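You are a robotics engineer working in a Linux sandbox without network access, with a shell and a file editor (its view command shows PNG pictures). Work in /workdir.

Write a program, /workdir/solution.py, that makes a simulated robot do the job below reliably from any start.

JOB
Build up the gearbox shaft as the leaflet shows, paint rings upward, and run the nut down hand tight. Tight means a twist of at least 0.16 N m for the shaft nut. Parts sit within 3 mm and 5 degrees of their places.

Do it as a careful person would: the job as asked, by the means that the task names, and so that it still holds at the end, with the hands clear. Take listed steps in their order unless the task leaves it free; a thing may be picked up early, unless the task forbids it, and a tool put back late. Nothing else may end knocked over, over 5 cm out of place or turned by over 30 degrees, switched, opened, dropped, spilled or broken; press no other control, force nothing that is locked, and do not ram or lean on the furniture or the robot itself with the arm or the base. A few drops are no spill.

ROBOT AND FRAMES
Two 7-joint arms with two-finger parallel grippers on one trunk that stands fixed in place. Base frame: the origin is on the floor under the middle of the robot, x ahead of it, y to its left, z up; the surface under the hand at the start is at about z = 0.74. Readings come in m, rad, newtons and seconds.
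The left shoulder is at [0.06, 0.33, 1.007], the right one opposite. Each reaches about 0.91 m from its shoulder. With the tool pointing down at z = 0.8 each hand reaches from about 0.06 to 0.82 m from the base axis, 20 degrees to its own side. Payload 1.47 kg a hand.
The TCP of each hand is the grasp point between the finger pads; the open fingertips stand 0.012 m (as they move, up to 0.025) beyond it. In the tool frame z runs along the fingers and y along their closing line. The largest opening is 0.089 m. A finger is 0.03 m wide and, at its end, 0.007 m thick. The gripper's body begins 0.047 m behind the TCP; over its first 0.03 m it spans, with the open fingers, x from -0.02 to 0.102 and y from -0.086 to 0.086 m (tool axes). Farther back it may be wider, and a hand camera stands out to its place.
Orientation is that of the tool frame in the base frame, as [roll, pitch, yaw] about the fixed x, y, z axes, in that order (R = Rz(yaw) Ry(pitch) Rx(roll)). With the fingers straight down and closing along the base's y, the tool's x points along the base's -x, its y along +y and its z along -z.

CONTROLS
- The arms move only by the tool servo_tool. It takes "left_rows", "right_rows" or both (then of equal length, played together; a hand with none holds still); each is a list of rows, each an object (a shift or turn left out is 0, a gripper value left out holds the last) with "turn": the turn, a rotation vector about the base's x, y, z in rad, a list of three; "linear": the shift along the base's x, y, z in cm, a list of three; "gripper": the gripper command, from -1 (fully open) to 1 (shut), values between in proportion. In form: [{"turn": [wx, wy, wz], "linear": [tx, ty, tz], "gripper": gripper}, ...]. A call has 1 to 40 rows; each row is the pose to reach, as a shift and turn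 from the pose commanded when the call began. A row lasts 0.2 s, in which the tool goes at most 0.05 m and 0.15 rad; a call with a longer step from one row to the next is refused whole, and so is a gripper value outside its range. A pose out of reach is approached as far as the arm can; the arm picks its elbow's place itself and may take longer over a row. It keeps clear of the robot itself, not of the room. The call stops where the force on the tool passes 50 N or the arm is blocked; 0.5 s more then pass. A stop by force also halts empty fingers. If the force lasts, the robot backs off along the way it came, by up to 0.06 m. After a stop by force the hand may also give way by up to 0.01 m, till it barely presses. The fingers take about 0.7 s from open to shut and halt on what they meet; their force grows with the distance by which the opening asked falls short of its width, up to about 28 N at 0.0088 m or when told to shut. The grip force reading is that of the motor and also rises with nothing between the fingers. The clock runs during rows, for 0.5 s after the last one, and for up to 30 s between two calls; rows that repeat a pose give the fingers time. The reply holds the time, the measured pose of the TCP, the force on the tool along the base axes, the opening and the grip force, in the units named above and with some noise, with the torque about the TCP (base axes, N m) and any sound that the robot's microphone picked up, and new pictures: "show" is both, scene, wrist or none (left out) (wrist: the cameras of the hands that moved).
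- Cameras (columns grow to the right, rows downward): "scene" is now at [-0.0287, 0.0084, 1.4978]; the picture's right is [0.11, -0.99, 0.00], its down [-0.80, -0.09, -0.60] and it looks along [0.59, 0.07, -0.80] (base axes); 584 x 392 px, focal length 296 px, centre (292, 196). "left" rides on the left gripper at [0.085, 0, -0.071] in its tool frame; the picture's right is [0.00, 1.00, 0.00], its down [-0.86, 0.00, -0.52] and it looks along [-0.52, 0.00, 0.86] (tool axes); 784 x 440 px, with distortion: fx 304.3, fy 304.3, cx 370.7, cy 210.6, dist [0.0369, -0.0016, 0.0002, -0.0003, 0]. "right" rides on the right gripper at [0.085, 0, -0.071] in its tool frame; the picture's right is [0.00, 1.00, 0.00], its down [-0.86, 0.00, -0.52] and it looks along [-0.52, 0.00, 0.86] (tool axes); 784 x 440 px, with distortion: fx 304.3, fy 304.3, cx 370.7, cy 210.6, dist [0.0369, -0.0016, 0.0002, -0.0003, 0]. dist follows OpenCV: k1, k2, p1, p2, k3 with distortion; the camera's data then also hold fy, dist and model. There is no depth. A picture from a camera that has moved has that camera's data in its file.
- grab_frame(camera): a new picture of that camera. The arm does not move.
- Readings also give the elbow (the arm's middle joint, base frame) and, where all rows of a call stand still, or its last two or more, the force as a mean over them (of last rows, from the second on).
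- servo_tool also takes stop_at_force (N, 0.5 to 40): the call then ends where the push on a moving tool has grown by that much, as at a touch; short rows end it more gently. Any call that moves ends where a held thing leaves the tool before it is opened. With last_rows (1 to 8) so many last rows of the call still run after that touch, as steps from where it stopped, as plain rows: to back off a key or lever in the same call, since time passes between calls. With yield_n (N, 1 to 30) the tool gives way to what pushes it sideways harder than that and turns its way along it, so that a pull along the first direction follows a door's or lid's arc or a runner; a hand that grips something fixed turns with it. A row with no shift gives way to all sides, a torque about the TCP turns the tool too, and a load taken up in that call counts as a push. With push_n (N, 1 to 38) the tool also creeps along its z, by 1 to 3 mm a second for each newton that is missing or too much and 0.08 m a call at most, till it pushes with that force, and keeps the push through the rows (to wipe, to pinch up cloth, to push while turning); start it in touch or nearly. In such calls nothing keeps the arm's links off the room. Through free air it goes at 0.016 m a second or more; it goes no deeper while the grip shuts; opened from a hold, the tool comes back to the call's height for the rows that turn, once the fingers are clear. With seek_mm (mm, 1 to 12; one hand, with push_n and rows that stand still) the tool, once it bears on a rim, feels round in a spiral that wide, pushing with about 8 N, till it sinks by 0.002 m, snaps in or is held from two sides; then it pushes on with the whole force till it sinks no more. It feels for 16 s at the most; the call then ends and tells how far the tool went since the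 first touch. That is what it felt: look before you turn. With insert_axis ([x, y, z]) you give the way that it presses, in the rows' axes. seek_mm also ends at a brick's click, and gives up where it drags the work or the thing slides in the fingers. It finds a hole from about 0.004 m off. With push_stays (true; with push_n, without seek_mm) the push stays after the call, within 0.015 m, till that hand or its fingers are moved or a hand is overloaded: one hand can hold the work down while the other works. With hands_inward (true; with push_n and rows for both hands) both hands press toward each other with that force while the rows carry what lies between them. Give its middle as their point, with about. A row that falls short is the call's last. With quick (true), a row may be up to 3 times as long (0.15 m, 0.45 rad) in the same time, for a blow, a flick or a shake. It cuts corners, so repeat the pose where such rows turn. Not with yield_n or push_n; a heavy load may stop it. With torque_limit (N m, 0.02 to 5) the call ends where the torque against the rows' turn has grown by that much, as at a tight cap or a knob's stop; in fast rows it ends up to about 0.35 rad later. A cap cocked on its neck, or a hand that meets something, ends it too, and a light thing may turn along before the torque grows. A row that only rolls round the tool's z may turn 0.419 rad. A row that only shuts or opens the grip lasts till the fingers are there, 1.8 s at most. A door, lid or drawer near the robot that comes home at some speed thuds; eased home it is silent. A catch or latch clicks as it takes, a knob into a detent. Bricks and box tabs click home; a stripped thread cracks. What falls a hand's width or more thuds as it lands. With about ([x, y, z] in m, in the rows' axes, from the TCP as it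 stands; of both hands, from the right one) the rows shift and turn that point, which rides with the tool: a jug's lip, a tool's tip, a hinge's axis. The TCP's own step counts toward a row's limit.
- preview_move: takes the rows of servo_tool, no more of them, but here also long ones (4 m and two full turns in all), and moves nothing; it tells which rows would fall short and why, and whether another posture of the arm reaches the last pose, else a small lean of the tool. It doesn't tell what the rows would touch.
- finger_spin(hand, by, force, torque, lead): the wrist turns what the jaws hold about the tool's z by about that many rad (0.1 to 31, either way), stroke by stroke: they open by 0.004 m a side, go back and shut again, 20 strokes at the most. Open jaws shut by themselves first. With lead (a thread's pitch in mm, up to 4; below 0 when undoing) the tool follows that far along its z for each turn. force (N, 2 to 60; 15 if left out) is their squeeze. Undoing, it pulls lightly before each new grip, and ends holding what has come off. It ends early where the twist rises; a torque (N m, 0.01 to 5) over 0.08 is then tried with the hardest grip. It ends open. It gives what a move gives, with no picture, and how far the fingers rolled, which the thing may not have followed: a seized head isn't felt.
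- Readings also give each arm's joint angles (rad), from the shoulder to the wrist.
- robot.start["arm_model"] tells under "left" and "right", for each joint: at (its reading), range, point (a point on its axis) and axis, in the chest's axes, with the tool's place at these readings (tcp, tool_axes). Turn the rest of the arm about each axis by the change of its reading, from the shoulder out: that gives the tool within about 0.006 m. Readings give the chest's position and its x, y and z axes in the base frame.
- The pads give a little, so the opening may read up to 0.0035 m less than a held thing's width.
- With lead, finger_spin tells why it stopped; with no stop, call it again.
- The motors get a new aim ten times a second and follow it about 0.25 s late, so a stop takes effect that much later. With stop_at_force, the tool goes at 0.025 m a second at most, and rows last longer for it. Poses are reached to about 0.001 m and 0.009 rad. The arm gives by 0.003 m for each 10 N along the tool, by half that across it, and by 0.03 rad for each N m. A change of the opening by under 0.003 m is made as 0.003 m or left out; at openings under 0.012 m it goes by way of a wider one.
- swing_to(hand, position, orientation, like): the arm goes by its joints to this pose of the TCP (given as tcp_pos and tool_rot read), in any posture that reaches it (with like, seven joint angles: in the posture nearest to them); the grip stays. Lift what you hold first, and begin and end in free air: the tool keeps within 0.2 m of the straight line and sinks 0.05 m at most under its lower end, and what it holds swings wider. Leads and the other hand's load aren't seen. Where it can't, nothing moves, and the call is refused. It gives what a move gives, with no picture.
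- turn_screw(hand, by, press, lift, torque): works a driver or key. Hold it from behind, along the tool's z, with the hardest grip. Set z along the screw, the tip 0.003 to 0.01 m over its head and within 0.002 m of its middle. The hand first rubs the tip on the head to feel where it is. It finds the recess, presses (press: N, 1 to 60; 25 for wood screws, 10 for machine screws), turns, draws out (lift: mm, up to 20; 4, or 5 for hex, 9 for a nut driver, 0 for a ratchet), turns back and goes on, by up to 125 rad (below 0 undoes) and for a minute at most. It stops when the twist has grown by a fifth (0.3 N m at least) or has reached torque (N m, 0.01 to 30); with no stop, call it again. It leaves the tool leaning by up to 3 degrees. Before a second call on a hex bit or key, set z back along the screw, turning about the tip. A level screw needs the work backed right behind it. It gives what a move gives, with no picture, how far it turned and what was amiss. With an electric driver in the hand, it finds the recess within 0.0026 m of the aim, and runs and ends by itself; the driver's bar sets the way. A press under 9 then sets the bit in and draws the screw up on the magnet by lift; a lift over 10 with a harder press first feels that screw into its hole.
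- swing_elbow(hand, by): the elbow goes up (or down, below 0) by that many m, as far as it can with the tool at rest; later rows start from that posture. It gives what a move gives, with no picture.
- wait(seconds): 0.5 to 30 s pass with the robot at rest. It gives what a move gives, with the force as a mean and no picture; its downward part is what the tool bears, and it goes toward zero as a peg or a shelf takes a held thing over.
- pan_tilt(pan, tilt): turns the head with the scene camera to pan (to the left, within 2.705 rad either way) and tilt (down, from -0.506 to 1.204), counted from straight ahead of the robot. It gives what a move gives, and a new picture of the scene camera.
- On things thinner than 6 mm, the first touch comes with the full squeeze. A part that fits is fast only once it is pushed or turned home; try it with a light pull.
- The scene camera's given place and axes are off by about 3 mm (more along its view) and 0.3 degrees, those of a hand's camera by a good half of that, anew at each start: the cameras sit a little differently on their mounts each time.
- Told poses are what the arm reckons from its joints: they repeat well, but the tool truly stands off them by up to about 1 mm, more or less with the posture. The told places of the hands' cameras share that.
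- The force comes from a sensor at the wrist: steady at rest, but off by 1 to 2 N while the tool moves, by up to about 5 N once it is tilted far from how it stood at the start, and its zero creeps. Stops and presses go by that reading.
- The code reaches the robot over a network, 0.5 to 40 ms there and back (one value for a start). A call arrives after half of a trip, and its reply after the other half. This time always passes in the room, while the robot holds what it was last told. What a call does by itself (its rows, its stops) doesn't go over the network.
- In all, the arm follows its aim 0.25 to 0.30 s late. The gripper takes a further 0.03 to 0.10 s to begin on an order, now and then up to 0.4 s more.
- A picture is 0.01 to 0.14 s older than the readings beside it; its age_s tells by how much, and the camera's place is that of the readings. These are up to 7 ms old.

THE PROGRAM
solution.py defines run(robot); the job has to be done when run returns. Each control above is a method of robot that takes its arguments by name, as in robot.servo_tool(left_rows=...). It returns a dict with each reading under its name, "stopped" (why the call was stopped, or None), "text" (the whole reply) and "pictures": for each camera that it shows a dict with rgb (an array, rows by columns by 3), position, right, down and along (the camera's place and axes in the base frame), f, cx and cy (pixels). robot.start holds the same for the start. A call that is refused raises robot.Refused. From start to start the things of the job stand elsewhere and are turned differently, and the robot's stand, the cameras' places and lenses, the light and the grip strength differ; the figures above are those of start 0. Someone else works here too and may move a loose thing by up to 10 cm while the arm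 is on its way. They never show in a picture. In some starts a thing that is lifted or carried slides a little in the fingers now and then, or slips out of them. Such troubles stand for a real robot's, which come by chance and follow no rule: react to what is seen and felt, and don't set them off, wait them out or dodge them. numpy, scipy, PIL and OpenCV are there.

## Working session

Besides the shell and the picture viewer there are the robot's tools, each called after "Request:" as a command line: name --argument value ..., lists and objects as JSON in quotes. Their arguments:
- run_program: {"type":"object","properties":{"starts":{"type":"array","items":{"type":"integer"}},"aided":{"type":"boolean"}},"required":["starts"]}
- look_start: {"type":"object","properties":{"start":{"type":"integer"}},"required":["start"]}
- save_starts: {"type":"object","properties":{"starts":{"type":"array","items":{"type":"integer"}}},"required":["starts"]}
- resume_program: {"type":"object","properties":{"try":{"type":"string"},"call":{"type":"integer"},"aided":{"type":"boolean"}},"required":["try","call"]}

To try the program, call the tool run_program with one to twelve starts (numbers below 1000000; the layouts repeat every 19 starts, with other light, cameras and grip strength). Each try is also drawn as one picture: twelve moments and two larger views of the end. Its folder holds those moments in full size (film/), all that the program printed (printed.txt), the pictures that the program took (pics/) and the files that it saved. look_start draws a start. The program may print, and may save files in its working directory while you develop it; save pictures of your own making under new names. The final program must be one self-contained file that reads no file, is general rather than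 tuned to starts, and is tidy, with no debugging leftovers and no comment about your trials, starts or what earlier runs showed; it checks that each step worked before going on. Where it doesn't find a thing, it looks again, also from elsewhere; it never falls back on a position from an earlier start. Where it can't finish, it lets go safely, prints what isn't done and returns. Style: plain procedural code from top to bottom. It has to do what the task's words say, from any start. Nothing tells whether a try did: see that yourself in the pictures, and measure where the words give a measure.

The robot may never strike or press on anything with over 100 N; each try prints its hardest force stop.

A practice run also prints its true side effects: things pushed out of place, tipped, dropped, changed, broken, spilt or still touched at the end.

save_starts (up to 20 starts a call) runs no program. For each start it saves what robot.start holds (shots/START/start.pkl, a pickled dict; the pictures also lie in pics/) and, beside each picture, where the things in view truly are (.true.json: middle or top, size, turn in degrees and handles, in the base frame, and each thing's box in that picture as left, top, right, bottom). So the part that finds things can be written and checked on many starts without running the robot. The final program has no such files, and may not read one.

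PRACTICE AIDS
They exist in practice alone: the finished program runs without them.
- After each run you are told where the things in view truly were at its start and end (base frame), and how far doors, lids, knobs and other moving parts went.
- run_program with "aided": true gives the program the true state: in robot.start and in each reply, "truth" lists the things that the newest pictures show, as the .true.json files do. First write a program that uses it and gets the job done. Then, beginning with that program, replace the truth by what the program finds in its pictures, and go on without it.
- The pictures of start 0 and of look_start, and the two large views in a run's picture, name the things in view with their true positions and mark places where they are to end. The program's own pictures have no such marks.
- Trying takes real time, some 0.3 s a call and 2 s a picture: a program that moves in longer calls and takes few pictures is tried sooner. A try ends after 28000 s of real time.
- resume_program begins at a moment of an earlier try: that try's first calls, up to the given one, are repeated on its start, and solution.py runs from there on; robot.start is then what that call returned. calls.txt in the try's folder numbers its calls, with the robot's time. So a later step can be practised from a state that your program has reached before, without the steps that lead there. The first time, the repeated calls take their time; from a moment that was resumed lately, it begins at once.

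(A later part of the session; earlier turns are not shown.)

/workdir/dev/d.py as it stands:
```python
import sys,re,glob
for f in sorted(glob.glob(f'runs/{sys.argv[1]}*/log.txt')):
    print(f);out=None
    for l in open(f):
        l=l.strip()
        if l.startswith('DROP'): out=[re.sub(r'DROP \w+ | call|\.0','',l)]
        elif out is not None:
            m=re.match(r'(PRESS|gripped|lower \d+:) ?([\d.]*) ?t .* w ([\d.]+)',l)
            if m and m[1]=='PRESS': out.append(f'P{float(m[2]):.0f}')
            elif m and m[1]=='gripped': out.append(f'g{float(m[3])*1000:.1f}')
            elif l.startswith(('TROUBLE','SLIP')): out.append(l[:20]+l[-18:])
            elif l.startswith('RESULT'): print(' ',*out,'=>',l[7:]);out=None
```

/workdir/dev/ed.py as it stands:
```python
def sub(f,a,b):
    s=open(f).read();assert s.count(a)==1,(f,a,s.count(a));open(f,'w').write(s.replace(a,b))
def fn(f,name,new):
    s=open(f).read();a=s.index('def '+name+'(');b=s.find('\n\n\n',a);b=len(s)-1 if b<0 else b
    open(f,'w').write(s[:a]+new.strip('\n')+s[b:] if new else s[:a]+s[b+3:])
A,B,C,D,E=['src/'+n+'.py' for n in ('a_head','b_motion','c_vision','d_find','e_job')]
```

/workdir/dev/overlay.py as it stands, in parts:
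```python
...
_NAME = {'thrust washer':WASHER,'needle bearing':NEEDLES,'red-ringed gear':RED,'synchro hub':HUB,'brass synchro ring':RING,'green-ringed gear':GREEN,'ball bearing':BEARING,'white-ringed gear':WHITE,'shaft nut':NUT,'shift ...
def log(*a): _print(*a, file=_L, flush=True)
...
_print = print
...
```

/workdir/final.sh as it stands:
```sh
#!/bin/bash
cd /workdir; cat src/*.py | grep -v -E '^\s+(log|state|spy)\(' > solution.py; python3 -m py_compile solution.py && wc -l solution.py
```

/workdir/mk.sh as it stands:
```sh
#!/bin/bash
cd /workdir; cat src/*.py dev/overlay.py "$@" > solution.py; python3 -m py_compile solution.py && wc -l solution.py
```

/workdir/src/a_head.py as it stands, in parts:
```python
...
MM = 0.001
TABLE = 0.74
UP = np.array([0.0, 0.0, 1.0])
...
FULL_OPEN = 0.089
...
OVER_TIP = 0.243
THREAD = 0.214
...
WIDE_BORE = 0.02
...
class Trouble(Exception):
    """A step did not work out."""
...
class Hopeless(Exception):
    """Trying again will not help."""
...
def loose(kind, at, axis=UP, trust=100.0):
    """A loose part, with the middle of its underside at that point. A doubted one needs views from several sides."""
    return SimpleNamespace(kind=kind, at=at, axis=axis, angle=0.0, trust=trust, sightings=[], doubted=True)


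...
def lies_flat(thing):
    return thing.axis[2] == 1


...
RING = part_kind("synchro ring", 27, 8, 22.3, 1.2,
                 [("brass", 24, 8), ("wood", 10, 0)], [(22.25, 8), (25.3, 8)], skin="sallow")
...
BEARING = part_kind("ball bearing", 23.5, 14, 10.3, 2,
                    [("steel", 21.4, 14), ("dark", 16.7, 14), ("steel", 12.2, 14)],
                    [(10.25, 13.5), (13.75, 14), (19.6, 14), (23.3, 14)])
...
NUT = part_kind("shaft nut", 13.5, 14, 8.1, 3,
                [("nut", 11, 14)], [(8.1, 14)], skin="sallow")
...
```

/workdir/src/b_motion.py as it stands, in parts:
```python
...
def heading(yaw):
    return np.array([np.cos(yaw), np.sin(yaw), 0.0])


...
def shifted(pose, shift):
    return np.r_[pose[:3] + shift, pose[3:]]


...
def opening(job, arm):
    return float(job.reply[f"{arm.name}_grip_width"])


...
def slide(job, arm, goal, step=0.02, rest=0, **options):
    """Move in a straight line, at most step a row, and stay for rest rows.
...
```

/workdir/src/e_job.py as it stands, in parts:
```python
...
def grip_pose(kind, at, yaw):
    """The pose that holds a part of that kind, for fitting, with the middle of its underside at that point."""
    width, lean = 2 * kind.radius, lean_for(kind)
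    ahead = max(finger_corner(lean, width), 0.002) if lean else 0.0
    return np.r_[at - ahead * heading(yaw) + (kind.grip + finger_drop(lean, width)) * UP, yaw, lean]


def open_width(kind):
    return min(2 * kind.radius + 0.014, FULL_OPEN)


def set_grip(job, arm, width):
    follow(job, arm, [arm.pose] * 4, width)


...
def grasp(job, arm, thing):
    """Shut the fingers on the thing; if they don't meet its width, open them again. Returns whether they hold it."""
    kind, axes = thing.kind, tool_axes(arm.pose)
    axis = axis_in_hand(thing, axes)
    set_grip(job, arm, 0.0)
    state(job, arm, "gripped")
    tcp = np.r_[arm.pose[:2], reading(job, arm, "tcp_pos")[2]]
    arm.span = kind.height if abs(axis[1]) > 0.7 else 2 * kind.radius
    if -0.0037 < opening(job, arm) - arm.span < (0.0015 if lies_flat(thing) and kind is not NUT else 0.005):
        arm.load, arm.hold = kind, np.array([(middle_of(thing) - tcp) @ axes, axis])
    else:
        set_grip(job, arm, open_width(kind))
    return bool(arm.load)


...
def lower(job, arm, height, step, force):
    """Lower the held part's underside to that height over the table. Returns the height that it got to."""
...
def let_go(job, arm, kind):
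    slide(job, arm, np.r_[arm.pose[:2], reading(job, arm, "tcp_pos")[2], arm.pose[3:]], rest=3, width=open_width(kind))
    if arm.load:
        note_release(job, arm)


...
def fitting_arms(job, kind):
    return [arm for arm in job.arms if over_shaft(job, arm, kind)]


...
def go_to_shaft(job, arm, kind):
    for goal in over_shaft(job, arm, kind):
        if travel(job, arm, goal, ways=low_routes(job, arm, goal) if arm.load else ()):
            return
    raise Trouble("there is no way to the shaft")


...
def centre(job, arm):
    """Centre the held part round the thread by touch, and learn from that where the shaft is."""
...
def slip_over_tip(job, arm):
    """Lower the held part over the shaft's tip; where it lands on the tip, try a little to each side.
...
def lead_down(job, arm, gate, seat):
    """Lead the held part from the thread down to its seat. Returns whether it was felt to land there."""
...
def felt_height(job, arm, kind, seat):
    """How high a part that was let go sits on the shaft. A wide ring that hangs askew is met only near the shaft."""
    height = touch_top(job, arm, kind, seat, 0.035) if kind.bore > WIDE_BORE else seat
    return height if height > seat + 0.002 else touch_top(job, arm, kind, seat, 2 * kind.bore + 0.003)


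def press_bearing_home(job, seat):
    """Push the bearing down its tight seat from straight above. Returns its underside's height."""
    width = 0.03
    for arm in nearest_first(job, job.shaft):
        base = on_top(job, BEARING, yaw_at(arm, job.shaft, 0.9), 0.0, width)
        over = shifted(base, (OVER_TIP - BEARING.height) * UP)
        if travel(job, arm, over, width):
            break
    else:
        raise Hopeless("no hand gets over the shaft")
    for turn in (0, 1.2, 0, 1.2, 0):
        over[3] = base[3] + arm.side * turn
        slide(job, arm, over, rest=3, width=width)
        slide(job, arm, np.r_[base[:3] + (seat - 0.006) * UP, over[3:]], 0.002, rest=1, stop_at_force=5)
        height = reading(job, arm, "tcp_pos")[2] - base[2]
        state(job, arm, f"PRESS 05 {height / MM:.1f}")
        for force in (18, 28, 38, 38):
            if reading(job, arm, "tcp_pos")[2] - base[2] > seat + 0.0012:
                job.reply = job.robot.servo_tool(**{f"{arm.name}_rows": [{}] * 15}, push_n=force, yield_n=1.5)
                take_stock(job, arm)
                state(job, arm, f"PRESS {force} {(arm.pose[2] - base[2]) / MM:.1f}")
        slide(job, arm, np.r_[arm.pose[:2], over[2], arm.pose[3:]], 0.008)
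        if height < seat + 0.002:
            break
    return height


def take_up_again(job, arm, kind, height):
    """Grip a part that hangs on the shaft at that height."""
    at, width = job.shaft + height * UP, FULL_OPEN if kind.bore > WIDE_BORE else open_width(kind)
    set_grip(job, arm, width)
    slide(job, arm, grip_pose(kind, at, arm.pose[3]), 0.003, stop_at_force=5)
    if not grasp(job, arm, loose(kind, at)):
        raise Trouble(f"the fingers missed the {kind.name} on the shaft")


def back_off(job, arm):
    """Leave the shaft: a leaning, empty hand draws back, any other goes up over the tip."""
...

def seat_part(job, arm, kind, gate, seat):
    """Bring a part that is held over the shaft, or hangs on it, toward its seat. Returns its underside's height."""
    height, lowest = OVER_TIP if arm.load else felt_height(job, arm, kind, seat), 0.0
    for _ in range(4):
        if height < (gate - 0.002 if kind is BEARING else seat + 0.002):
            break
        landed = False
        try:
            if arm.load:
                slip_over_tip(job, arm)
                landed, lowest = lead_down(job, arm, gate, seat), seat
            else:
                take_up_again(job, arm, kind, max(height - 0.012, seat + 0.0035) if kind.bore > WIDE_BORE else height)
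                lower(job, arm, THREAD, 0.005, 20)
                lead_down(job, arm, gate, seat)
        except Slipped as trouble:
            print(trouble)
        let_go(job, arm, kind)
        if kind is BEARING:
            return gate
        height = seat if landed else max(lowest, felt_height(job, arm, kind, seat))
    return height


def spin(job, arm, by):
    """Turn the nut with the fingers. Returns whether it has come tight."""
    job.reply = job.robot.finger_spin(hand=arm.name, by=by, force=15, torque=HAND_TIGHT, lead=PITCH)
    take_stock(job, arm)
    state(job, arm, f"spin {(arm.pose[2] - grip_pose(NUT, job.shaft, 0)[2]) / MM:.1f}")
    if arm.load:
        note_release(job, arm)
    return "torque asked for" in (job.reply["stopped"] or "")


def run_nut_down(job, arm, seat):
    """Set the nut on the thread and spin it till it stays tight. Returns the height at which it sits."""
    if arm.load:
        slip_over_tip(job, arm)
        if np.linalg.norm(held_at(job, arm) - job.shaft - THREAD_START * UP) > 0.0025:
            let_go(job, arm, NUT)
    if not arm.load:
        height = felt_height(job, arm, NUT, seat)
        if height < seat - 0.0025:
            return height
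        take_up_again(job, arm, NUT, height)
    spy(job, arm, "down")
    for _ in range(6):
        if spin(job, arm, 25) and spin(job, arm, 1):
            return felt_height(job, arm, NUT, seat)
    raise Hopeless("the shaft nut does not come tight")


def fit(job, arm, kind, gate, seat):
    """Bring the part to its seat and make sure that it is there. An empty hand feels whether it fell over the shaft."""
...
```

```bash
cd /workdir && cat src/b_motion.py
```

```text
# ---------------------------------------------------------------- arm geometry
# A pose is (x, y, z, yaw, lean): the TCP, the way the hand faces, and how far
# the fingers lean forward from straight down.

def heading(yaw):
    return np.array([np.cos(yaw), np.sin(yaw), 0.0])


def unit(vector):
    return vector / max(np.linalg.norm(vector), 1e-9)


def circle(count):
    angles = np.arange(count) * 2 * np.pi / count
    return np.column_stack([np.cos(angles), np.sin(angles), np.zeros(count)])


def across(axis):
    """Two directions square to that one and to each other."""
    return np.linalg.svd([axis])[2][1:]


def tool_axes(pose):
    ahead, lean = heading(pose[3]), pose[4]
    z = np.sin(lean) * ahead - np.cos(lean) * UP
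    x = -np.cos(lean) * ahead - np.sin(lean) * UP
    return np.column_stack([x, heading(pose[3] + np.pi / 2), z])


def shifted(pose, shift):
    return np.r_[pose[:3] + shift, pose[3:]]


def to_polar(arm, pose):
    """The pose as reach, bearing, height, twist and lean about the shoulder.

    The wrist's end stop lies at twist 0, so twist runs from 0 to a full turn.
    """
    x, y = pose[:2] - arm.shoulder[:2]
    bearing = np.arctan2(y, x)
    twist = arm.side * (pose[3] - bearing) % (2 * np.pi)
    return np.array([np.hypot(x, y), arm.side * bearing, pose[2], twist, pose[4]])


def from_polar(arm, polar):
    reach, bearing, z, twist, lean = polar
    x, y, _ = arm.shoulder + reach * heading(arm.side * bearing)
    return np.array([x, y, z, arm.side * (bearing + twist), lean])


def yaw_at(arm, point, twist):
    x, y = point[:2] - arm.shoulder[:2]
    return np.arctan2(y, x) + arm.side * twist


def fingertip(width):
    """How far the fingertips stand beyond the TCP; they swing on parallel links."""
    return np.sqrt(0.0547 ** 2 - (width / 2 - 0.0095) ** 2) - 0.0297


def finger_drop(lean, width):
    """How far the fingers' lowest point lies under the TCP."""
    return fingertip(width) * np.cos(lean) + PAD * abs(np.sin(lean))


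def forearm(arm, wrist):
    """The forearm's direction, with the elbow up."""
    x, y, z = wrist - arm.shoulder
    span = np.linalg.norm([x, y, z])
    bend = np.arccos(np.clip((0.351 ** 2 + span ** 2 - 0.298 ** 2) / (0.702 * span), -1, 1))
    rise = np.arctan2(z, np.hypot(x, y)) - bend - 0.22
    return np.cos(rise) * heading(np.arctan2(y, x)) + np.sin(rise) * UP


def wrist_of(arm, pose):
    z = tool_axes(pose)[:, 2]
    flange = pose[:3] - 0.247 * z
    along = forearm(arm, flange)
    return flange - 0.076 * unit(along - (along @ z) * z)


def in_reach(arm, pose):
    return 0.19 < np.linalg.norm(wrist_of(arm, pose) - arm.shoulder) < 0.641


def is_easy(arm, pose):
    """Whether the pose is in reach and keeps off the wrist's end stop."""
    return in_reach(arm, pose) and 0.35 < to_polar(arm, pose)[3] < 5.93


def hand_balls(width):
    """Balls (x, y, z, radius) that fill the gripper, in the tool frame."""
    half, tip = width / 2 / MM, fingertip(width) / MM
    finger = [(x, half + 4, tip - z, 4) for x in (-12, -4, 4, 12) for z in (4, 12, 20, 28, 36)]
    finger += [(x, half + 7, tip - z, 7) for x in (-4, 4) for z in (13, 23, 33)]
    finger += [(x, half + 11, tip - 45, 9) for x in (-7, 7)]
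    finger += [(0, half + 26, tip - 58, 11), (0, half + 34, tip - 74, 12)]
    finger += [(4, 28, -72, 28), (4, 22, -110, 32)]
    middle = [(4, 0, -72, 28), (-40, 0, -98, 26), (91, 0, -83, 22), (60, 0, -110, 12)]
    middle += [(0, 0, z, 46) for z in (-150, -185, -220, -255)]
    return np.array(finger + [(x, -y, z, r) for x, y, z, r in finger] + middle) * MM


def arm_balls(arm, pose, width):
    """Balls that fill gripper, wrist, forearm and the held part."""
    balls = hand_balls(width)
    balls[:, :3] = pose[:3] + balls[:, :3] @ tool_axes(pose).T
    wrist = wrist_of(arm, pose)
    along = forearm(arm, wrist)
    more = [(*(wrist - back * along), 0.07) for back in np.arange(0, 0.3, 0.05)]
    if arm.load:
        middle, axis = arm.hold @ tool_axes(pose).T
        spokes = (arm.load.radius - 0.007) * np.vstack([UP, circle(16)])[:, :2] @ across(axis)
        more += [(*point, 0.01) for point in pose[:3] + middle + (0.008 - arm.load.waist) * axis + spokes]
    return np.vstack([balls, more])


def clearance(balls, posts):
    """The least gap between balls and upright posts (x, y, radius, top)."""
    aside = np.linalg.norm(balls[:, None, :2] - posts[:, :2], axis=2) - posts[:, 2]
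    above = balls[:, None, 2] - posts[:, 3]
    return (np.hypot(aside.clip(0), above.clip(0)) - balls[:, None, 3]).min()


def shaft_posts(job):
    """Posts that stand for the shaft and the parts fitted so far."""
    steps = [(0.013, SHAFT_TOP), (0.037, 0.046)]
    steps += [(kind.radius + MM, seat * MM + kind.height) for kind, _, seat in STEPS[:len(STEPS) - len(job.todo)]]
    return np.array([(*job.shaft[:2], radius, TABLE + top) for radius, top in steps])


def obstacles(job, but=None):
    """Posts that stand for the shaft, its plate with the four bolts, the leaflet, the rests and the loose things."""
    posts = list(shaft_posts(job))
    posts += [(*(job.shaft[:2] + 0.024 * np.array(cell)), 0.014, TABLE + (0.017 if abs(np.prod(cell)) == 4 else 0.012))
              for cell in product(range(-2, 3), repeat=2)]
    posts += [(x, y, 0.017, z) for x, y, z in job.leaflet]
    posts += [(x, y, 0.028, z + 0.004) for x, y, z in job.rests]
    for thing in job.things:
        if thing is not but:
            kind, (x, y, z) = thing.kind, middle_of(thing)
            radius = np.hypot(kind.radius, kind.half * np.hypot(*thing.axis[:2]))
            posts.append((x, y, radius, z + resting_height(kind, -thing.axis[2])))
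    return np.array(posts)


def raised(arm, polar, height):
    """The polar pose at that height or over it, drawn in or out till it is in reach."""
    for change in sorted(np.arange(-0.25, 0.15, 0.01), key=abs):
        moved = np.r_[polar[0] + change, polar[1], max(polar[2], height), polar[3:]]
        if in_reach(arm, from_polar(arm, moved)):
            break
    return moved


def sweep(arm, corners):
    """Poses, one a row, that lead through polar poses."""
    poses = []
    for a, b in zip(corners, corners[1:]):
        reach, bearing, z, twist, lean = b - a
        length = np.linalg.norm([reach, bearing * max(a[0], b[0]), z])
        count = int(np.ceil(max(length / 0.035, np.hypot(bearing + twist, lean) / 0.13) - 1e-3))
        poses += [from_polar(arm, a + (b - a) * (k + 1) / count) for k in range(count)]
    return poses or [from_polar(arm, corners[-1])]


def routes(arm, goal):
    """Ways to goal, the lowest first."""
    a, b = to_polar(arm, arm.pose), to_polar(arm, goal)
    ways, lean = [], a[4] if arm.load else 0.0
    if abs(a[3] - b[3]) < 2.5 or arm.load:
        ways += [[raised(arm, a, z), raised(arm, b, z)] for z in sorted((0, TABLE + 0.13, b[2], HIGH))]
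    ways.append([raised(arm, a, HIGH), np.r_[PARKED[:3], a[3], lean], np.r_[PARKED[:3], b[3], lean],
                 raised(arm, b, HIGH)])
    return [sweep(arm, [a] + way + [b]) for way in ways]


# ---------------------------------------------------------------- moving

def reading(job, arm, name):
    return np.array(job.reply[f"{arm.name}_{name}"], float)


def opening(job, arm):
    return float(job.reply[f"{arm.name}_grip_width"])


def measured_axes(job, arm):
    return Rotation.from_euler("xyz", reading(job, arm, "tool_rot")).as_matrix()


def take_stock(job, arm):
    """Take the measured pose for the commanded one."""
    arm.axes = measured_axes(job, arm)
    yaw = np.arctan2(-arm.axes[0, 1], arm.axes[1, 1])
    lean = np.arctan2(arm.axes[:, 2] @ heading(yaw), -arm.axes[2, 2])
    arm.pose = np.r_[reading(job, arm, "tcp_pos"), yaw, lean]


def rows_for(arm, poses):
    rows, last = [], np.zeros(3)
    for pose in poses:
        turn = Rotation.from_matrix(tool_axes(pose) @ arm.axes.T).as_rotvec()
        last = min((turn, turn - 2 * np.pi * unit(turn)), key=lambda t: np.linalg.norm(t - last))
        rows.append({"linear": (100 * (pose[:3] - arm.pose[:3])).tolist(), "turn": last.tolist()})
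    return rows


def can_follow(job, arm, poses):
    picks = np.unique(np.linspace(0, len(poses) - 1, 40).round().astype(int))
    try:
        reply = job.robot.preview_move(**{f"{arm.name}_rows": rows_for(arm, [poses[k] for k in picks])})
    except job.robot.Refused:
        return False
    return "fall short" not in reply["text"]


def follow(job, arm, poses, width=None, **options):
    """Play the poses as rows. Returns why the arm was stopped, or None."""
    while poses:
        rows = rows_for(arm, poses[:40])
        rows = rows[:next((k for k, row in enumerate(rows) if np.linalg.norm(row["turn"]) > 2.0), 40)]
        if width is not None:
            rows[0]["gripper"] = float(np.clip(1 - 2 * width / FULL_OPEN, -1, 1))
        job.reply = job.robot.servo_tool(**{f"{arm.name}_rows": rows}, **options)
        start, end, poses = arm.pose, poses[len(rows) - 1], poses[len(rows):]
        arm.pose, arm.axes = end, tool_axes(end)
        stopped, tcp = job.reply["stopped"], reading(job, arm, "tcp_pos")
        if stopped and "row's line" in stopped and np.allclose(start[3:], end[3:]):
            way = unit(end[:3] - start[:3])
            arm.pose = shifted(start, way * ((tcp - start[:3]) @ way))
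            return stopped
        if stopped or np.linalg.norm(tcp - end[:3]) > (0.012 if "stop_at_force" in options else 0.004):
            log("SHORT", (tcp - end[:3]) / MM, to_polar(arm, start), to_polar(arm, end), reading(job, arm, "joint angles"), _notes(job.reply)) if not stopped else 0
            take_stock(job, arm)
            return stopped or "the arm fell short"
    return None


def slide(job, arm, goal, step=0.02, rest=0, **options):
    """Move in a straight line, at most step a row, and stay for rest rows.

    Empty fingers that leave a part which they pressed on may be stopped as if they had lost it; they go on.
    """
    for _ in range(3):
        change = goal - arm.pose
        change[3] = (change[3] + np.pi) % (2 * np.pi) - np.pi
        count = int(max(np.linalg.norm(change[:3]) / step, np.linalg.norm(change[3:]) / 0.12)) + 1
        poses = [arm.pose + change * min(k + 1, count) / count for k in range(count + rest)]
        stopped = follow(job, arm, poses, **options)
        if arm.load or "left the tool" not in (stopped or ""):
            break
    return stopped


def travel(job, arm, goal, width=None, onward=(), ways=()):
    """Go to goal, with the other arm out of the way, if the poses onward can be followed from there."""
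    for other in job.arms:
        if other is not arm or (winding(job, arm) > 1.0 and not arm.load):
            park(job, other)
    return take_way(job, arm, [*ways, *routes(arm, goal)], width, onward)


def take_way(job, arm, ways, width=None, onward=()):
    """Follow the first of those ways that is in reach and touches nothing. Returns whether there is one."""
    posts, widest = obstacles(job), max(width or 0.0, opening(job, arm))
    margin = min(0.012, *(clearance(arm_balls(arm, pose, widest), posts) - 0.002 for pose in (arm.pose, ways[0][-1])))
    for poses in ways:
        if (all(in_reach(arm, pose) for pose in poses[3:])
                and all(clearance(arm_balls(arm, pose, widest), posts) > margin for pose in poses)
                and can_follow(job, arm, poses + list(onward))):
            stopped = follow(job, arm, poses + poses[-1:], width)
            if arm.load:
                check_hold(job, arm)
            if stopped:
                slide(job, arm, shifted(arm.pose, 0.04 * UP), stop_at_force=10)
                raise Trouble(stopped)
            return True
    return False


def winding(job, arm):
    """How far the upper arm has rolled out of its usual posture."""
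    return abs(reading(job, arm, "joint angles")[2])


def unwind(job, arm):
    """Bring an empty arm that stands in free air back to its usual posture, within which its readings agree best."""
    if winding(job, arm) > WOUND and not arm.load:
        log("  unwind", arm.name, reading(job, arm, "joint angles"))
        like = [-PARKED[1], -0.2, 0.0, 2.0, 0.0, 1.4, float(reading(job, arm, "joint angles")[6])]
        with suppress(job.robot.Refused):
            job.reply = job.robot.swing_to(hand=arm.name, position=reading(job, arm, "tcp_pos").tolist(),
                                           orientation=reading(job, arm, "tool_rot").tolist(), like=like)
        take_stock(job, arm)
        log("  unwound", reading(job, arm, "joint angles"))


def park(job, arm):
    """Take the arm to its side."""
    goal = from_polar(arm, np.r_[PARKED[:3], to_polar(arm, arm.pose)[3], 0])
    if np.linalg.norm(goal[:3] - arm.pose[:3]) > 0.01 and not take_way(job, arm, routes(arm, goal)):
        raise Trouble(f"the {arm.name} arm finds no way back to its side")
    unwind(job, arm)
```

```bash
cd /workdir && python3 dev/d.py 039 | grep -E 'runs|ring' | cut -c1-170
```

```text
runs/039_start11/log.txt
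  bearing 50 a-0 s-0 z0 t0 123 P48 => -2.2 a1 s1 z0 t0
  ring 70 a0 s-3 z5 t13 189 P69 P66 => -4.2 a-1 s-8 z5 t18
runs/039_start15/log.txt
  bearing 50 a1 s0 z0 t0 114 P48 => -1.8 a1 s0 z0 t0
  ring 70 a4 s-8 z5 t15 221 P69 P64 => -5.6 a2 s-9 z5 t15
runs/039_start5/log.txt
  bearing 50 a0 s-0 z0 t0 121 P50 => -0.5 a0 s-0 z0 t0
  ring 70 a2 s-1 z-0 t0 281 P69 P67 => -2.9 a1 s-1 z-0 t0
  ring 90 a-1 s2 z2 t5 616 P89 P87 => -2.6 a1 s1 z-0 t0
  bearing 90 a1 s1 z-0 t0 770 P89 => -0.7 a1 s1 z-0 t0
  bearing 176 a1 s2 z29 t9 983 P204 P200 => 23.6 a2 s0 z24 t14
```

```bash
cd /workdir && python3 dev/d.py 039 | grep -v -E ' ring ' | cut -c1-150 | head -60
```

```text
runs/039_start11/log.txt
  washer 46 a2 s-0 z68 t22 87 P45 => -0.7 a1 s-1 z0 t0
  bearing 50 a-0 s-0 z0 t0 123 P48 => -2.2 a1 s1 z0 t0
  gear 50 a2 s1 z0 t0 156 P49 => -0.8 a2 s1 z0 t0
runs/039_start15/log.txt
  washer 46 a0 s0 z0 t0 81 P46 => -0.1 a0 s0 z0 t0
  bearing 50 a1 s0 z0 t0 114 P48 => -1.8 a1 s0 z0 t0
  gear 50 a0 s-1 z0 t0 150 P49 => -0.8 a0 s-1 z0 t0
runs/039_start5/log.txt
  washer 46 a0 s-0 z0 t0 88 P46 => -0.3 a1 s-0 z0 t0
  bearing 50 a0 s-0 z0 t0 121 P50 => -0.5 a0 s-0 z0 t0
  gear 50 a1 s-1 z0 t0 157 P49 => -1.2 a1 s-1 z0 t0
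  hub 78 a2 s0 z-0 t0 408 P77 => -0.8 a2 s0 z-0 t0
  sleeve 70 a-0 s0 z-0 t0 443 P65 P69 => -1.0 a-0 s0 z-0 t0
  sleeve 70 a1 s-1 z-0 t0 463 P65 P69 => -0.9 a1 s-1 z-0 t0
  sleeve 70 a2 s-1 z-0 t0 482 P65 P69 => -0.9 a2 s-1 z-0 t0
  sleeve 70 a2 s1 z-0 t0 500 P65 P69 => -1.2 a2 s1 z-0 t0
  sleeve 70 a2 s1 z-0 t0 520 P65 P69 => -0.9 a2 s1 z-0 t0
  sleeve 70 a8 s1 z12 t24 539 P65 P69 => -1.0 a-0 s1 z-0 t0
  sleeve 70 a1 s-2 z-0 t0 558 P65 P68 => -1.6 a1 s-2 z-0 t0
  sleeve 70 a2 s0 z-0 t0 577 P65 P69 => -1.1 a2 s0 z-0 t0
  bearing 90 a1 s1 z-0 t0 770 P89 => -0.7 a1 s1 z-0 t0
  gear 90 a1 s-1 z-0 t0 804 P89 => -0.6 a1 s-1 z-0 t0
  washer 118 a1 s1 z-0 t0 844 P117 => -0.6 a1 s1 z-0 t0
  gear 122 a1 s0 z-1 t0 878 P121 => -0.9 a1 s0 z-1 t0
  tube 141 a2 s0 z0 t0 916 P140 => -0.7 a2 s0 z0 t0
  gear 157 a1 s0 z-0 t0 951 P156 => -1.0 a1 s0 z-0 t0
  bearing 176 a1 s2 z29 t9 983 P204 P200 => 23.6 a2 s0 z24 t14
  gear 190 a1 s1 z-1 t0 1029 P189 => -0.7 a1 s1 z-1 t0
```

```bash
cd /workdir && cp -r src dev/src_bak3 && cat > /tmp/e.py <<'EOF'
exec(open('dev/ed.py').read())
fn(E,'take_up_again','''
def take_up_again(job, arm, kind, height):
    """Grip a part that hangs on the shaft at that height. Returns whether the fingers found it."""
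    at, width = job.shaft + height * UP, FULL_OPEN if kind.bore > WIDE_BORE else open_width(kind)
    set_grip(job, arm, width)
    slide(job, arm, grip_pose(kind, at, arm.pose[3]), 0.003, stop_at_force=5)
    return grasp(job, arm, loose(kind, at))
''')
fn(E,'seat_part','''
def seat_part(job, arm, kind, gate, seat):
    """Bring a part that is held over the shaft, or hangs on it, toward its seat. Returns its underside's height.

    A synchro ring that fell can lie askew and yet feel seated, so it is always led down anew.
    """
    height, led = OVER_TIP if arm.load else felt_height(job, arm, kind, seat), False
    for _ in range(5):
        is_low = height < (gate - 0.002 if kind is BEARING else seat + 0.002)
        if is_low and (led or kind is not RING):
            break
        hang = max(height - 0.012, seat + 0.0035) if kind.bore > WIDE_BORE else height
        landed = led = False
        try:
            if arm.load:
                slip_over_tip(job, arm)
                landed = lead_down(job, arm, gate, seat)
            elif take_up_again(job, arm, kind, hang) or take_up_again(job, arm, kind, hang):
                lower(job, arm, THREAD, 0.005, 20)
                lead_down(job, arm, gate, seat)
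            elif is_low:
                return 0.0
            else:
                raise Trouble(f"the fingers missed the {kind.name} on the shaft")
            led = True
        except Slipped as trouble:
            print(trouble)
        let_go(job, arm, kind)
        if kind is BEARING:
            return gate
        height = seat if landed else max(seat if led else 0.0, felt_height(job, arm, kind, seat))
    return height
''')
sub(E,'''        if height < seat - 0.0025:
            return height
        take_up_again(job, arm, NUT, height)
''','''        if is_missing(NUT, height, seat):
            return height
        if not take_up_again(job, arm, NUT, height):
            raise Trouble("the fingers missed the shaft nut on the shaft")
''')
sub(E,'''    if height < seat - 0.0025:
        job.on_shaft''','''    if is_missing(kind, height, seat):
        job.on_shaft''')
sub(E,'''def press_bearing_home(''','''def is_missing(kind, height, seat):
    """Whether fingers that felt such a height went past where the part's top would be."""
    return height < seat - min(0.0035, 0.6 * kind.height)


def press_bearing_home(''')
EOF
python3 /tmp/e.py
cat > dev/x8.py <<'EOF'
# practice: lets rings fall while they are round the shaft
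_RNG = np.random.default_rng(int(time.time()))
REPS, LAST = 7, 10
def where(job, arm, kind, seat):
    for cam in (arm.name, 'scene'):
        r = job.robot.grab_frame(camera=cam)
        T = [t for t in r.get('truth') or [] if _NAME.get(t['name']) is kind and np.linalg.norm(t['centre'][:2] - job.shaft[:2]) < .04 and t['centre'][2] > TABLE + seat]
        if T:
            e = (np.array(T[0]['centre']) - job.shaft - (seat + kind.height / 2) * UP) / MM
            return f"a{e @ heading(arm.pose[3]):.0f} s{e @ heading(arm.pose[3] + np.pi / 2):.0f} z{e[2]:.0f} t{T[0]['tilt']}"
    return '?'
def spy(*a): pass
_seat = seat_part
def seat_part(job, arm, kind, gate, seat):
    if not arm.load or kind is not RING: return _seat(job, arm, kind, gate, seat)
    h = None
    for rep in range(REPS):
        try:
            if arm.load: slip_over_tip(job, arm); centre(job, arm)
            else:
                if not take_up_again(job, arm, kind, seat + 0.0035): log('RESULT miss'); break
                lower(job, arm, _RNG.choice([THREAD, .13, .11]), .005, 20)
            slide(job, arm, shifted(arm.pose, .0095 * _RNG.uniform(.2, 1) * heading(_RNG.uniform(0, 7)) + _RNG.uniform(0, .012) * UP), .004)
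        except Slipped: pass
        let_go(job, arm, kind)
        log('DROP', kind.name, seat / MM, where(job, arm, kind, seat), 'call', job.robot.n)
        for _ in range(3):
            try: h = _seat(job, arm, kind, gate, seat); break
            except Trouble as t:
                log('TROUBLE', t, where(job, arm, kind, seat)); back_off(job, arm); go_to_shaft(job, arm, kind); h = 1
        log('RESULT', round((h - seat) / MM, 1), where(job, arm, kind, seat))
        if abs(h - seat) > .0025: break
    return h or _seat(job, arm, kind, gate, seat)
_do1 = do_step
def do_step(job, *a):
    if len(job.todo) <= LAST: raise Hopeless('cut')
    if a[0] is RING:
        log('DROP absent ring', a[2] / MM)
        try: fit(job, fitting_arms(job, RING)[0], *a); log('RESULT present?!')
        except Trouble as t: log('RESULT', t)
    _do1(job, *a)
def print(*a):
    log('PRINT', *a)
    if 'fitted' in str(a[0]) or 'built' in str(a[0]): _print(str(a[0])[:70])
_run2 = run
def run(robot):
    _run2(robot)
    raise RuntimeError('practice build')
EOF
./final.sh && python3 dev/lint.py; ./mk.sh dev/x8.py; python3 dev/lint.py
```

```text
1582 solution.py
unused globals set() long []
1712 solution.py
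unused spy {'a'}
unused seat_part {'rep'}
unused globals {'_load'} long 
```

Request:
run_program --starts '[11,15,5,2]' --aided true

```text
start 11: the program crashed; ended at 1203 s after 649 calls; force stops 0; side effects: none; picture: runs/040_start11/film.png
truly, at the start (base frame, m): thrust washer middle [0.394, 0.169, 0.754], turned -88.0 degrees; needle bearing middle [0.685, -0.061, 0.754], turned -133.0 degrees; red-ringed gear middle [0.4, 0.412, 0.754], turned 52.0 degrees; brass synchro ring middle [0.343, -0.24, 0.744], turned 90.0 degrees; synchro hub middle [0.672, 0.053, 0.746], turned -95.0 degrees; shift sleeve middle [0.698, -0.399, 0.752], turned 155.0 degrees; brass synchro ring middle [0.556, 0.452, 0.744], turned 99.0 degrees; needle bearing middle [0.577, 0.356, 0.754], turned 159.0 degrees; yellow-ringed gear middle [0.471, -0.378, 0.754], turned -77.0 degrees; thrust washer middle [0.44, -0.17, 0.754], turned -109.0 degrees; green-ringed gear middle [0.567, 0.244, 0.749], turned -5.0 degrees; spacer tube middle [0.371, -0.408, 0.748], turned -159.0 degrees; blue-ringed gear middle [0.553, -0.201, 0.749], turned 168.0 degrees; ball bearing middle [0.468, 0.276, 0.747], turned 39.0 degrees; white-ringed gear middle [0.421, -0.053, 0.749], turned -180.0 degrees; dark lock washer middle [0.467, -0.255, 0.754], turned -78.0 degrees
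truly, at the end (base frame, m): needle bearing middle [0.685, -0.061, 0.754], turned -133.0 degrees; red-ringed gear middle [0.535, 0.001, 0.804], turned -5.0 degrees; brass synchro ring middle [0.343, -0.24, 0.744], turned 90.0 degrees; synchro hub middle [0.672, 0.053, 0.746], turned -95.0 degrees; shift sleeve middle [0.698, -0.399, 0.752], turned 155.0 degrees; brass synchro ring middle [0.526, -0.001, 0.819], turned 0.0 degrees; yellow-ringed gear middle [0.471, -0.378, 0.754], turned -77.0 degrees; thrust washer middle [0.44, -0.17, 0.754], turned -109.0 degrees; green-ringed gear middle [0.567, 0.244, 0.749], turned -5.0 degrees; spacer tube middle [0.371, -0.408, 0.748], turned -159.0 degrees; blue-ringed gear middle [0.553, -0.201, 0.749], turned 168.0 degrees; ball bearing middle [0.468, 0.276, 0.747], turned 39.0 degrees; white-ringed gear middle [0.421, -0.053, 0.749], turned -180.0 degrees; dark lock washer middle [0.467, -0.255, 0.754], turned -78.0 degrees; shaft nut middle [0.358, 0.097, 0.747], turned 122.0 degrees
the synchro ring is nowhere within reach; not fitted: synchro ring, sy
Traceback (most recent call last):
  File "solution.py", line 1712, in run
    raise RuntimeError('practice build')
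RuntimeError: practice build

start 15: the program crashed; ended at 1102 s after 601 calls; force stops 0; side effects: none; picture: runs/040_start15/film.png
truly, at the start (base frame, m): thrust washer middle [0.361, 0.151, 0.754], turned -89.0 degrees; needle bearing middle [0.588, -0.099, 0.754], turned -99.0 degrees; red-ringed gear middle [0.522, 0.474, 0.754], turned -14.0 degrees; brass synchro ring middle [0.369, -0.385, 0.744], turned 54.0 degrees; synchro hub middle [0.345, 0.234, 0.746], turned -66.0 degrees; shift sleeve middle [0.324, -0.057, 0.752], turned 165.0 degrees; brass synchro ring middle [0.412, 0.495, 0.744], turned 30.0 degrees; needle bearing middle [0.517, 0.191, 0.754], turned -59.0 degrees; yellow-ringed gear middle [0.461, -0.249, 0.754], turned -81.0 degrees; thrust washer middle [0.303, -0.152, 0.754], turned -76.0 degrees; green-ringed gear middle [0.544, 0.328, 0.749], turned -132.0 degrees; spacer tube middle [0.559, -0.158, 0.748], turned 66.0 degrees; blue-ringed gear middle [0.616, -0.008, 0.749], turned 160.0 degrees; ball bearing middle [0.357, 0.347, 0.747], turned -117.0 degrees; white-ringed gear middle [0.336, 0.067, 0.749], turned -137.0 degrees; dark lock washer middle [0.37, -0.291, 0.754], turned -75.0 degrees
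truly, at the end (base frame, m): thrust washer middle [0.361, 0.151, 0.754], turned -89.0 degrees; needle bearing middle [0.588, -0.099, 0.754], turned -99.0 degrees; red-ringed gear middle [0.485, 0.0, 0.804], turned -83.0 degrees; brass synchro ring middle [0.369, -0.385, 0.744], turned 54.0 degrees; synchro hub middle [0.345, 0.234, 0.746], turned -66.0 degrees; shift sleeve middle [0.324, -0.057, 0.752], turned 165.0 degrees; brass synchro ring middle [0.485, 0.0, 0.814], turned -23.0 degrees; yellow-ringed gear middle [0.461, -0.249, 0.754], turned -81.0 degrees; green-ringed gear middle [0.544, 0.328, 0.749], turned -132.0 degrees; spacer tube middle [0.559, -0.158, 0.748], turned 66.0 degrees; blue-ringed gear middle [0.616, -0.008, 0.749], turned 160.0 degrees; ball bearing middle [0.357, 0.347, 0.747], turned -117.0 degrees; white-ringed gear middle [0.336, 0.067, 0.749], turned -137.0 degrees; dark lock washer middle [0.37, -0.291, 0.754], turned -75.0 degrees; shaft nut middle [0.292, -0.221, 0.747], turned 85.0 degrees
the synchro ring is nowhere within reach; not fitted: synchro ring, sy
Traceback (most recent call last):
  File "solution.py", line 1712, in run
    raise RuntimeError('practice build')
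RuntimeError: practice build

start 5: the program crashed; ended at 860 s after 420 calls; force stops 0; side effects: none; picture: runs/040_start5/film.png
truly, at the start (base frame, m): thrust washer middle [0.49, 0.036, 0.754], turned -83.0 degrees; needle bearing middle [0.531, -0.128, 0.754], turned 31.0 degrees; red-ringed gear middle [0.719, 0.116, 0.754], turned -178.0 degrees; brass synchro ring middle [0.553, -0.495, 0.744], turned 105.0 degrees; synchro hub middle [0.604, 0.209, 0.746], turned 9.0 degrees; shift sleeve middle [0.66, -0.463, 0.752], turned 9.0 degrees; brass synchro ring middle [0.512, 0.171, 0.744], turned -43.0 degrees; needle bearing middle [0.791, -0.061, 0.754], turned -155.0 degrees; yellow-ringed gear middle [0.687, -0.223, 0.754], turned 108.0 degrees; thrust washer middle [0.578, -0.252, 0.754], turned -93.0 degrees; green-ringed gear middle [0.63, 0.409, 0.749], turned 46.0 degrees; spacer tube middle [0.465, -0.272, 0.748], turned 167.0 degrees; blue-ringed gear middle [0.759, 0.028, 0.749], turned -88.0 degrees; ball bearing middle [0.48, 0.337, 0.747], turned 131.0 degrees; white-ringed gear middle [0.532, -0.053, 0.749], turned 74.0 degrees; dark lock washer middle [0.583, -0.329, 0.754], turned -83.0 degrees
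truly, at the end (base frame, m): thrust washer middle [0.49, 0.036, 0.754], turned -83.0 degrees; red-ringed gear middle [0.634, -0.1, 0.804], turned 157.0 degrees; brass synchro ring middle [0.635, -0.099, 0.834], turned 160.0 degrees; synchro hub middle [0.635, -0.099, 0.824], turned -28.0 degrees; shift sleeve middle [0.636, -0.099, 0.822], turned 41.0 degrees; needle bearing middle [0.791, -0.061, 0.754], turned -155.0 degrees; yellow-ringed gear middle [0.687, -0.223, 0.754], turned 108.0 degrees; green-ringed gear middle [0.63, 0.409, 0.749], turned 46.0 degrees; spacer tube middle [0.465, -0.272, 0.748], turned 167.0 degrees; blue-ringed gear middle [0.759, 0.028, 0.749], turned -88.0 degrees; ball bearing middle [0.48, 0.337, 0.747], turned 131.0 degrees; white-ringed gear middle [0.532, -0.053, 0.749], turned 74.0 degrees; dark lock washer middle [0.583, -0.329, 0.754], turned -83.0 degrees; shaft nut middle [0.443, -0.207, 0.747], turned 66.0 degrees
cut; not fitted: needle bearing, yellow gear, thrust washer, green gea
Traceback (most recent call last):
  File "solution.py", line 1712, in run
    raise RuntimeError('practice build')
RuntimeError: practice build

start 2: the program crashed; ended at 1425 s after 710 calls; force stops 0; side effects: none; picture: runs/040_start2/film.png
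truly, at the start (base frame, m): thrust washer middle [0.458, 0.122, 0.754], turned -71.0 degrees; needle bearing middle [0.647, 0.149, 0.754], turned -66.0 degrees; red-ringed gear middle [0.745, 0.148, 0.754], turned 92.0 degrees; brass synchro ring middle [0.569, -0.429, 0.744], turned -167.0 degrees; synchro hub middle [0.49, 0.005, 0.746], turned -73.0 degrees; shift sleeve middle [0.659, -0.369, 0.752], turned -8.0 degrees; brass synchro ring middle [0.621, 0.448, 0.744], turned -119.0 degrees; needle bearing middle [0.738, 0.049, 0.754], turned -156.0 degrees; yellow-ringed gear middle [0.693, -0.245, 0.754], turned 143.0 degrees; thrust washer middle [0.487, -0.127, 0.754], turned -85.0 degrees; green-ringed gear middle [0.683, 0.303, 0.749], turned 150.0 degrees; spacer tube middle [0.492, -0.333, 0.748], turned 50.0 degrees; blue-ringed gear middle [0.703, -0.117, 0.749], turned 33.0 degrees; ball bearing middle [0.528, 0.409, 0.747], turned -144.0 degrees; white-ringed gear middle [0.564, 0.281, 0.749], turned -177.0 degrees; dark lock washer middle [0.578, -0.244, 0.754], turned -111.0 degrees
truly, at the end (base frame, m): thrust washer middle [0.458, 0.122, 0.754], turned -71.0 degrees; red-ringed gear middle [0.636, 0.0, 0.804], turned 72.0 degrees; shift sleeve middle [0.635, 0.0, 0.822], turned 21.0 degrees; brass synchro ring middle [0.635, 0.0, 0.834], turned -163.0 degrees; needle bearing middle [0.738, 0.049, 0.754], turned -156.0 degrees; yellow-ringed gear middle [0.693, -0.245, 0.754], turned 143.0 degrees; green-ringed gear middle [0.683, 0.303, 0.749], turned 150.0 degrees; spacer tube middle [0.492, -0.333, 0.748], turned 50.0 degrees; blue-ringed gear middle [0.703, -0.117, 0.749], turned 33.0 degrees; ball bearing middle [0.528, 0.409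, 0.747], turned -144.0 degrees; white-ringed gear middle [0.564, 0.281, 0.749], turned -177.0 degrees; dark lock washer middle [0.578, -0.244, 0.754], turned -111.0 degrees; shaft nut middle [0.486, 0.229, 0.747], turned -128.0 degrees
cut; not fitted: needle bearing, yellow gear, thrust washer, green gea
Traceback (most recent call last):
  File "solution.py", line 1712, in run
    raise RuntimeError('practice build')
RuntimeError: practice build
```

```bash
cd /workdir && python3 dev/d.py 040 | cut -c1-170
```

```text
runs/040_start11/log.txt
  ring 70 P69 P64 g43.9 g43.9 => the synchro ring is not on the shaft
  ring 70 a-4 s-5 z5 t13 218 P69 P64 g43.6 g28.1 => -70.0 a-1 s-9 z5 t15
runs/040_start15/log.txt
  ring 70 P69 P64 g42.5 g42.5 => the synchro ring is not on the shaft
  ring 70 a0 s-0 z-0 t0 241 P69 P67 g49.2 g49.2 => -70.0 a0 s-0 z-0 t0
runs/040_start2/log.txt
  ring 70 P70 P64 g42.9 g42.9 => the synchro ring is not on the shaft
  ring 70 a-1 s7 z5 t13 241 P70 P64 g42.9 g42.9 => -70.0 a-1 s9 z6 t15
  ring 90 P84 P86 g24.8 g24.8 => the synchro ring is not on the shaft
  ring 90 a-4 s3 z2 t5 407 P90 P90 g51.5 P90 P88 => 0.0 a1 s-0 z-0 t0
  ring 90 a-5 s-2 z3 t6 449 P91 P90 g51.5 P90 P89 => 0.0 a1 s-1 z-0 t0
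  ring 90 a1 s-1 z-0 t0 491 P90 P90 g51.5 P90 P88 => 0.0 a1 s-2 z-0 t0
  ring 90 a1 s-1 z-0 t0 531 P90 P88 g51.5 P90 P88 => 0.0 a-0 s-2 z-0 t0
  ring 90 a-7 s5 z3 t7 572 P84 P94 P86 g51.5 P90 P88 => 0.0 a-0 s-2 z-0 t0
  ring 90 a3 s-8 z3 t6 615 P88 P86 g51.5 SLIP synchro ring [ w the measured one P90 P90 g52.0 P90 P88 => 0.0 a-0 s-1 z-0 t0
  ring 90 a-5 s2 z3 t6 671 P90 P88 g52.0 P90 P88 => 0.0 a-0 s-1 z-0 t0
runs/040_start5/log.txt
  ring 70 P69 P64 g42.5 g42.5 => the synchro ring is not on the shaft
  ring 70 a4 s-3 z5 t13 220 P77 g52.4 P69 P68 => 0.0 a-1 s0 z-0 t0
  ring 90 P84 P85 g24.8 g24.8 => the synchro ring is not on the shaft
  ring 90 a0 s0 z-0 t0 361 P89 P89 g50.3 g49.3 => -90.0 a1 s0 z-0 t0
```

```bash
cd /workdir && cat > /tmp/e.py <<'EOF'
exec(open('dev/ed.py').read())
fn(E,'take_up_again','''
def take_up_again(job, arm, kind, height):
    """Grip a part that hangs on the shaft at that height. Returns whether the fingers found it.

    One with a wide bore may hang far to one side, and lower there, so the fingers first gather it in.
    """
    pose = grip_pose(kind, job.shaft + height * UP, arm.pose[3])
    if kind.bore > WIDE_BORE:
        set_grip(job, arm, FULL_OPEN)
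        slide(job, arm, shifted(pose, -0.006 * UP), 0.003, stop_at_force=5)
        set_grip(job, arm, 2 * kind.radius + 0.003)
    set_grip(job, arm, open_width(kind))
    slide(job, arm, pose, 0.003, stop_at_force=5)
    return grasp(job, arm, loose(kind, job.shaft + height * UP))
''')
sub(E,'''    if -0.0037 < opening(job, arm) - arm.span < (0.0015 if lies_flat(thing) and kind is not NUT else 0.005):
''','''    under, over = 0.006 if kind is RING else 0.0037, 0.0015 if lies_flat(thing) and kind is not NUT else 0.005
    if arm.span - under < opening(job, arm) < arm.span + over:
''')
EOF
python3 /tmp/e.py
sed -i "s/    raise RuntimeError('practice build')/    import os, sys; sys.stdout.flush(); os._exit(3)/" dev/x8.py
./final.sh && python3 dev/lint.py; ./mk.sh dev/x8.py; python3 dev/lint.py
```

```text
1590 solution.py
unused globals set() long []
1720 solution.py
unused spy {'a'}
unused seat_part {'rep'}
undefined run {'os', 'sys'}
unused globals {'_load'} long 
```

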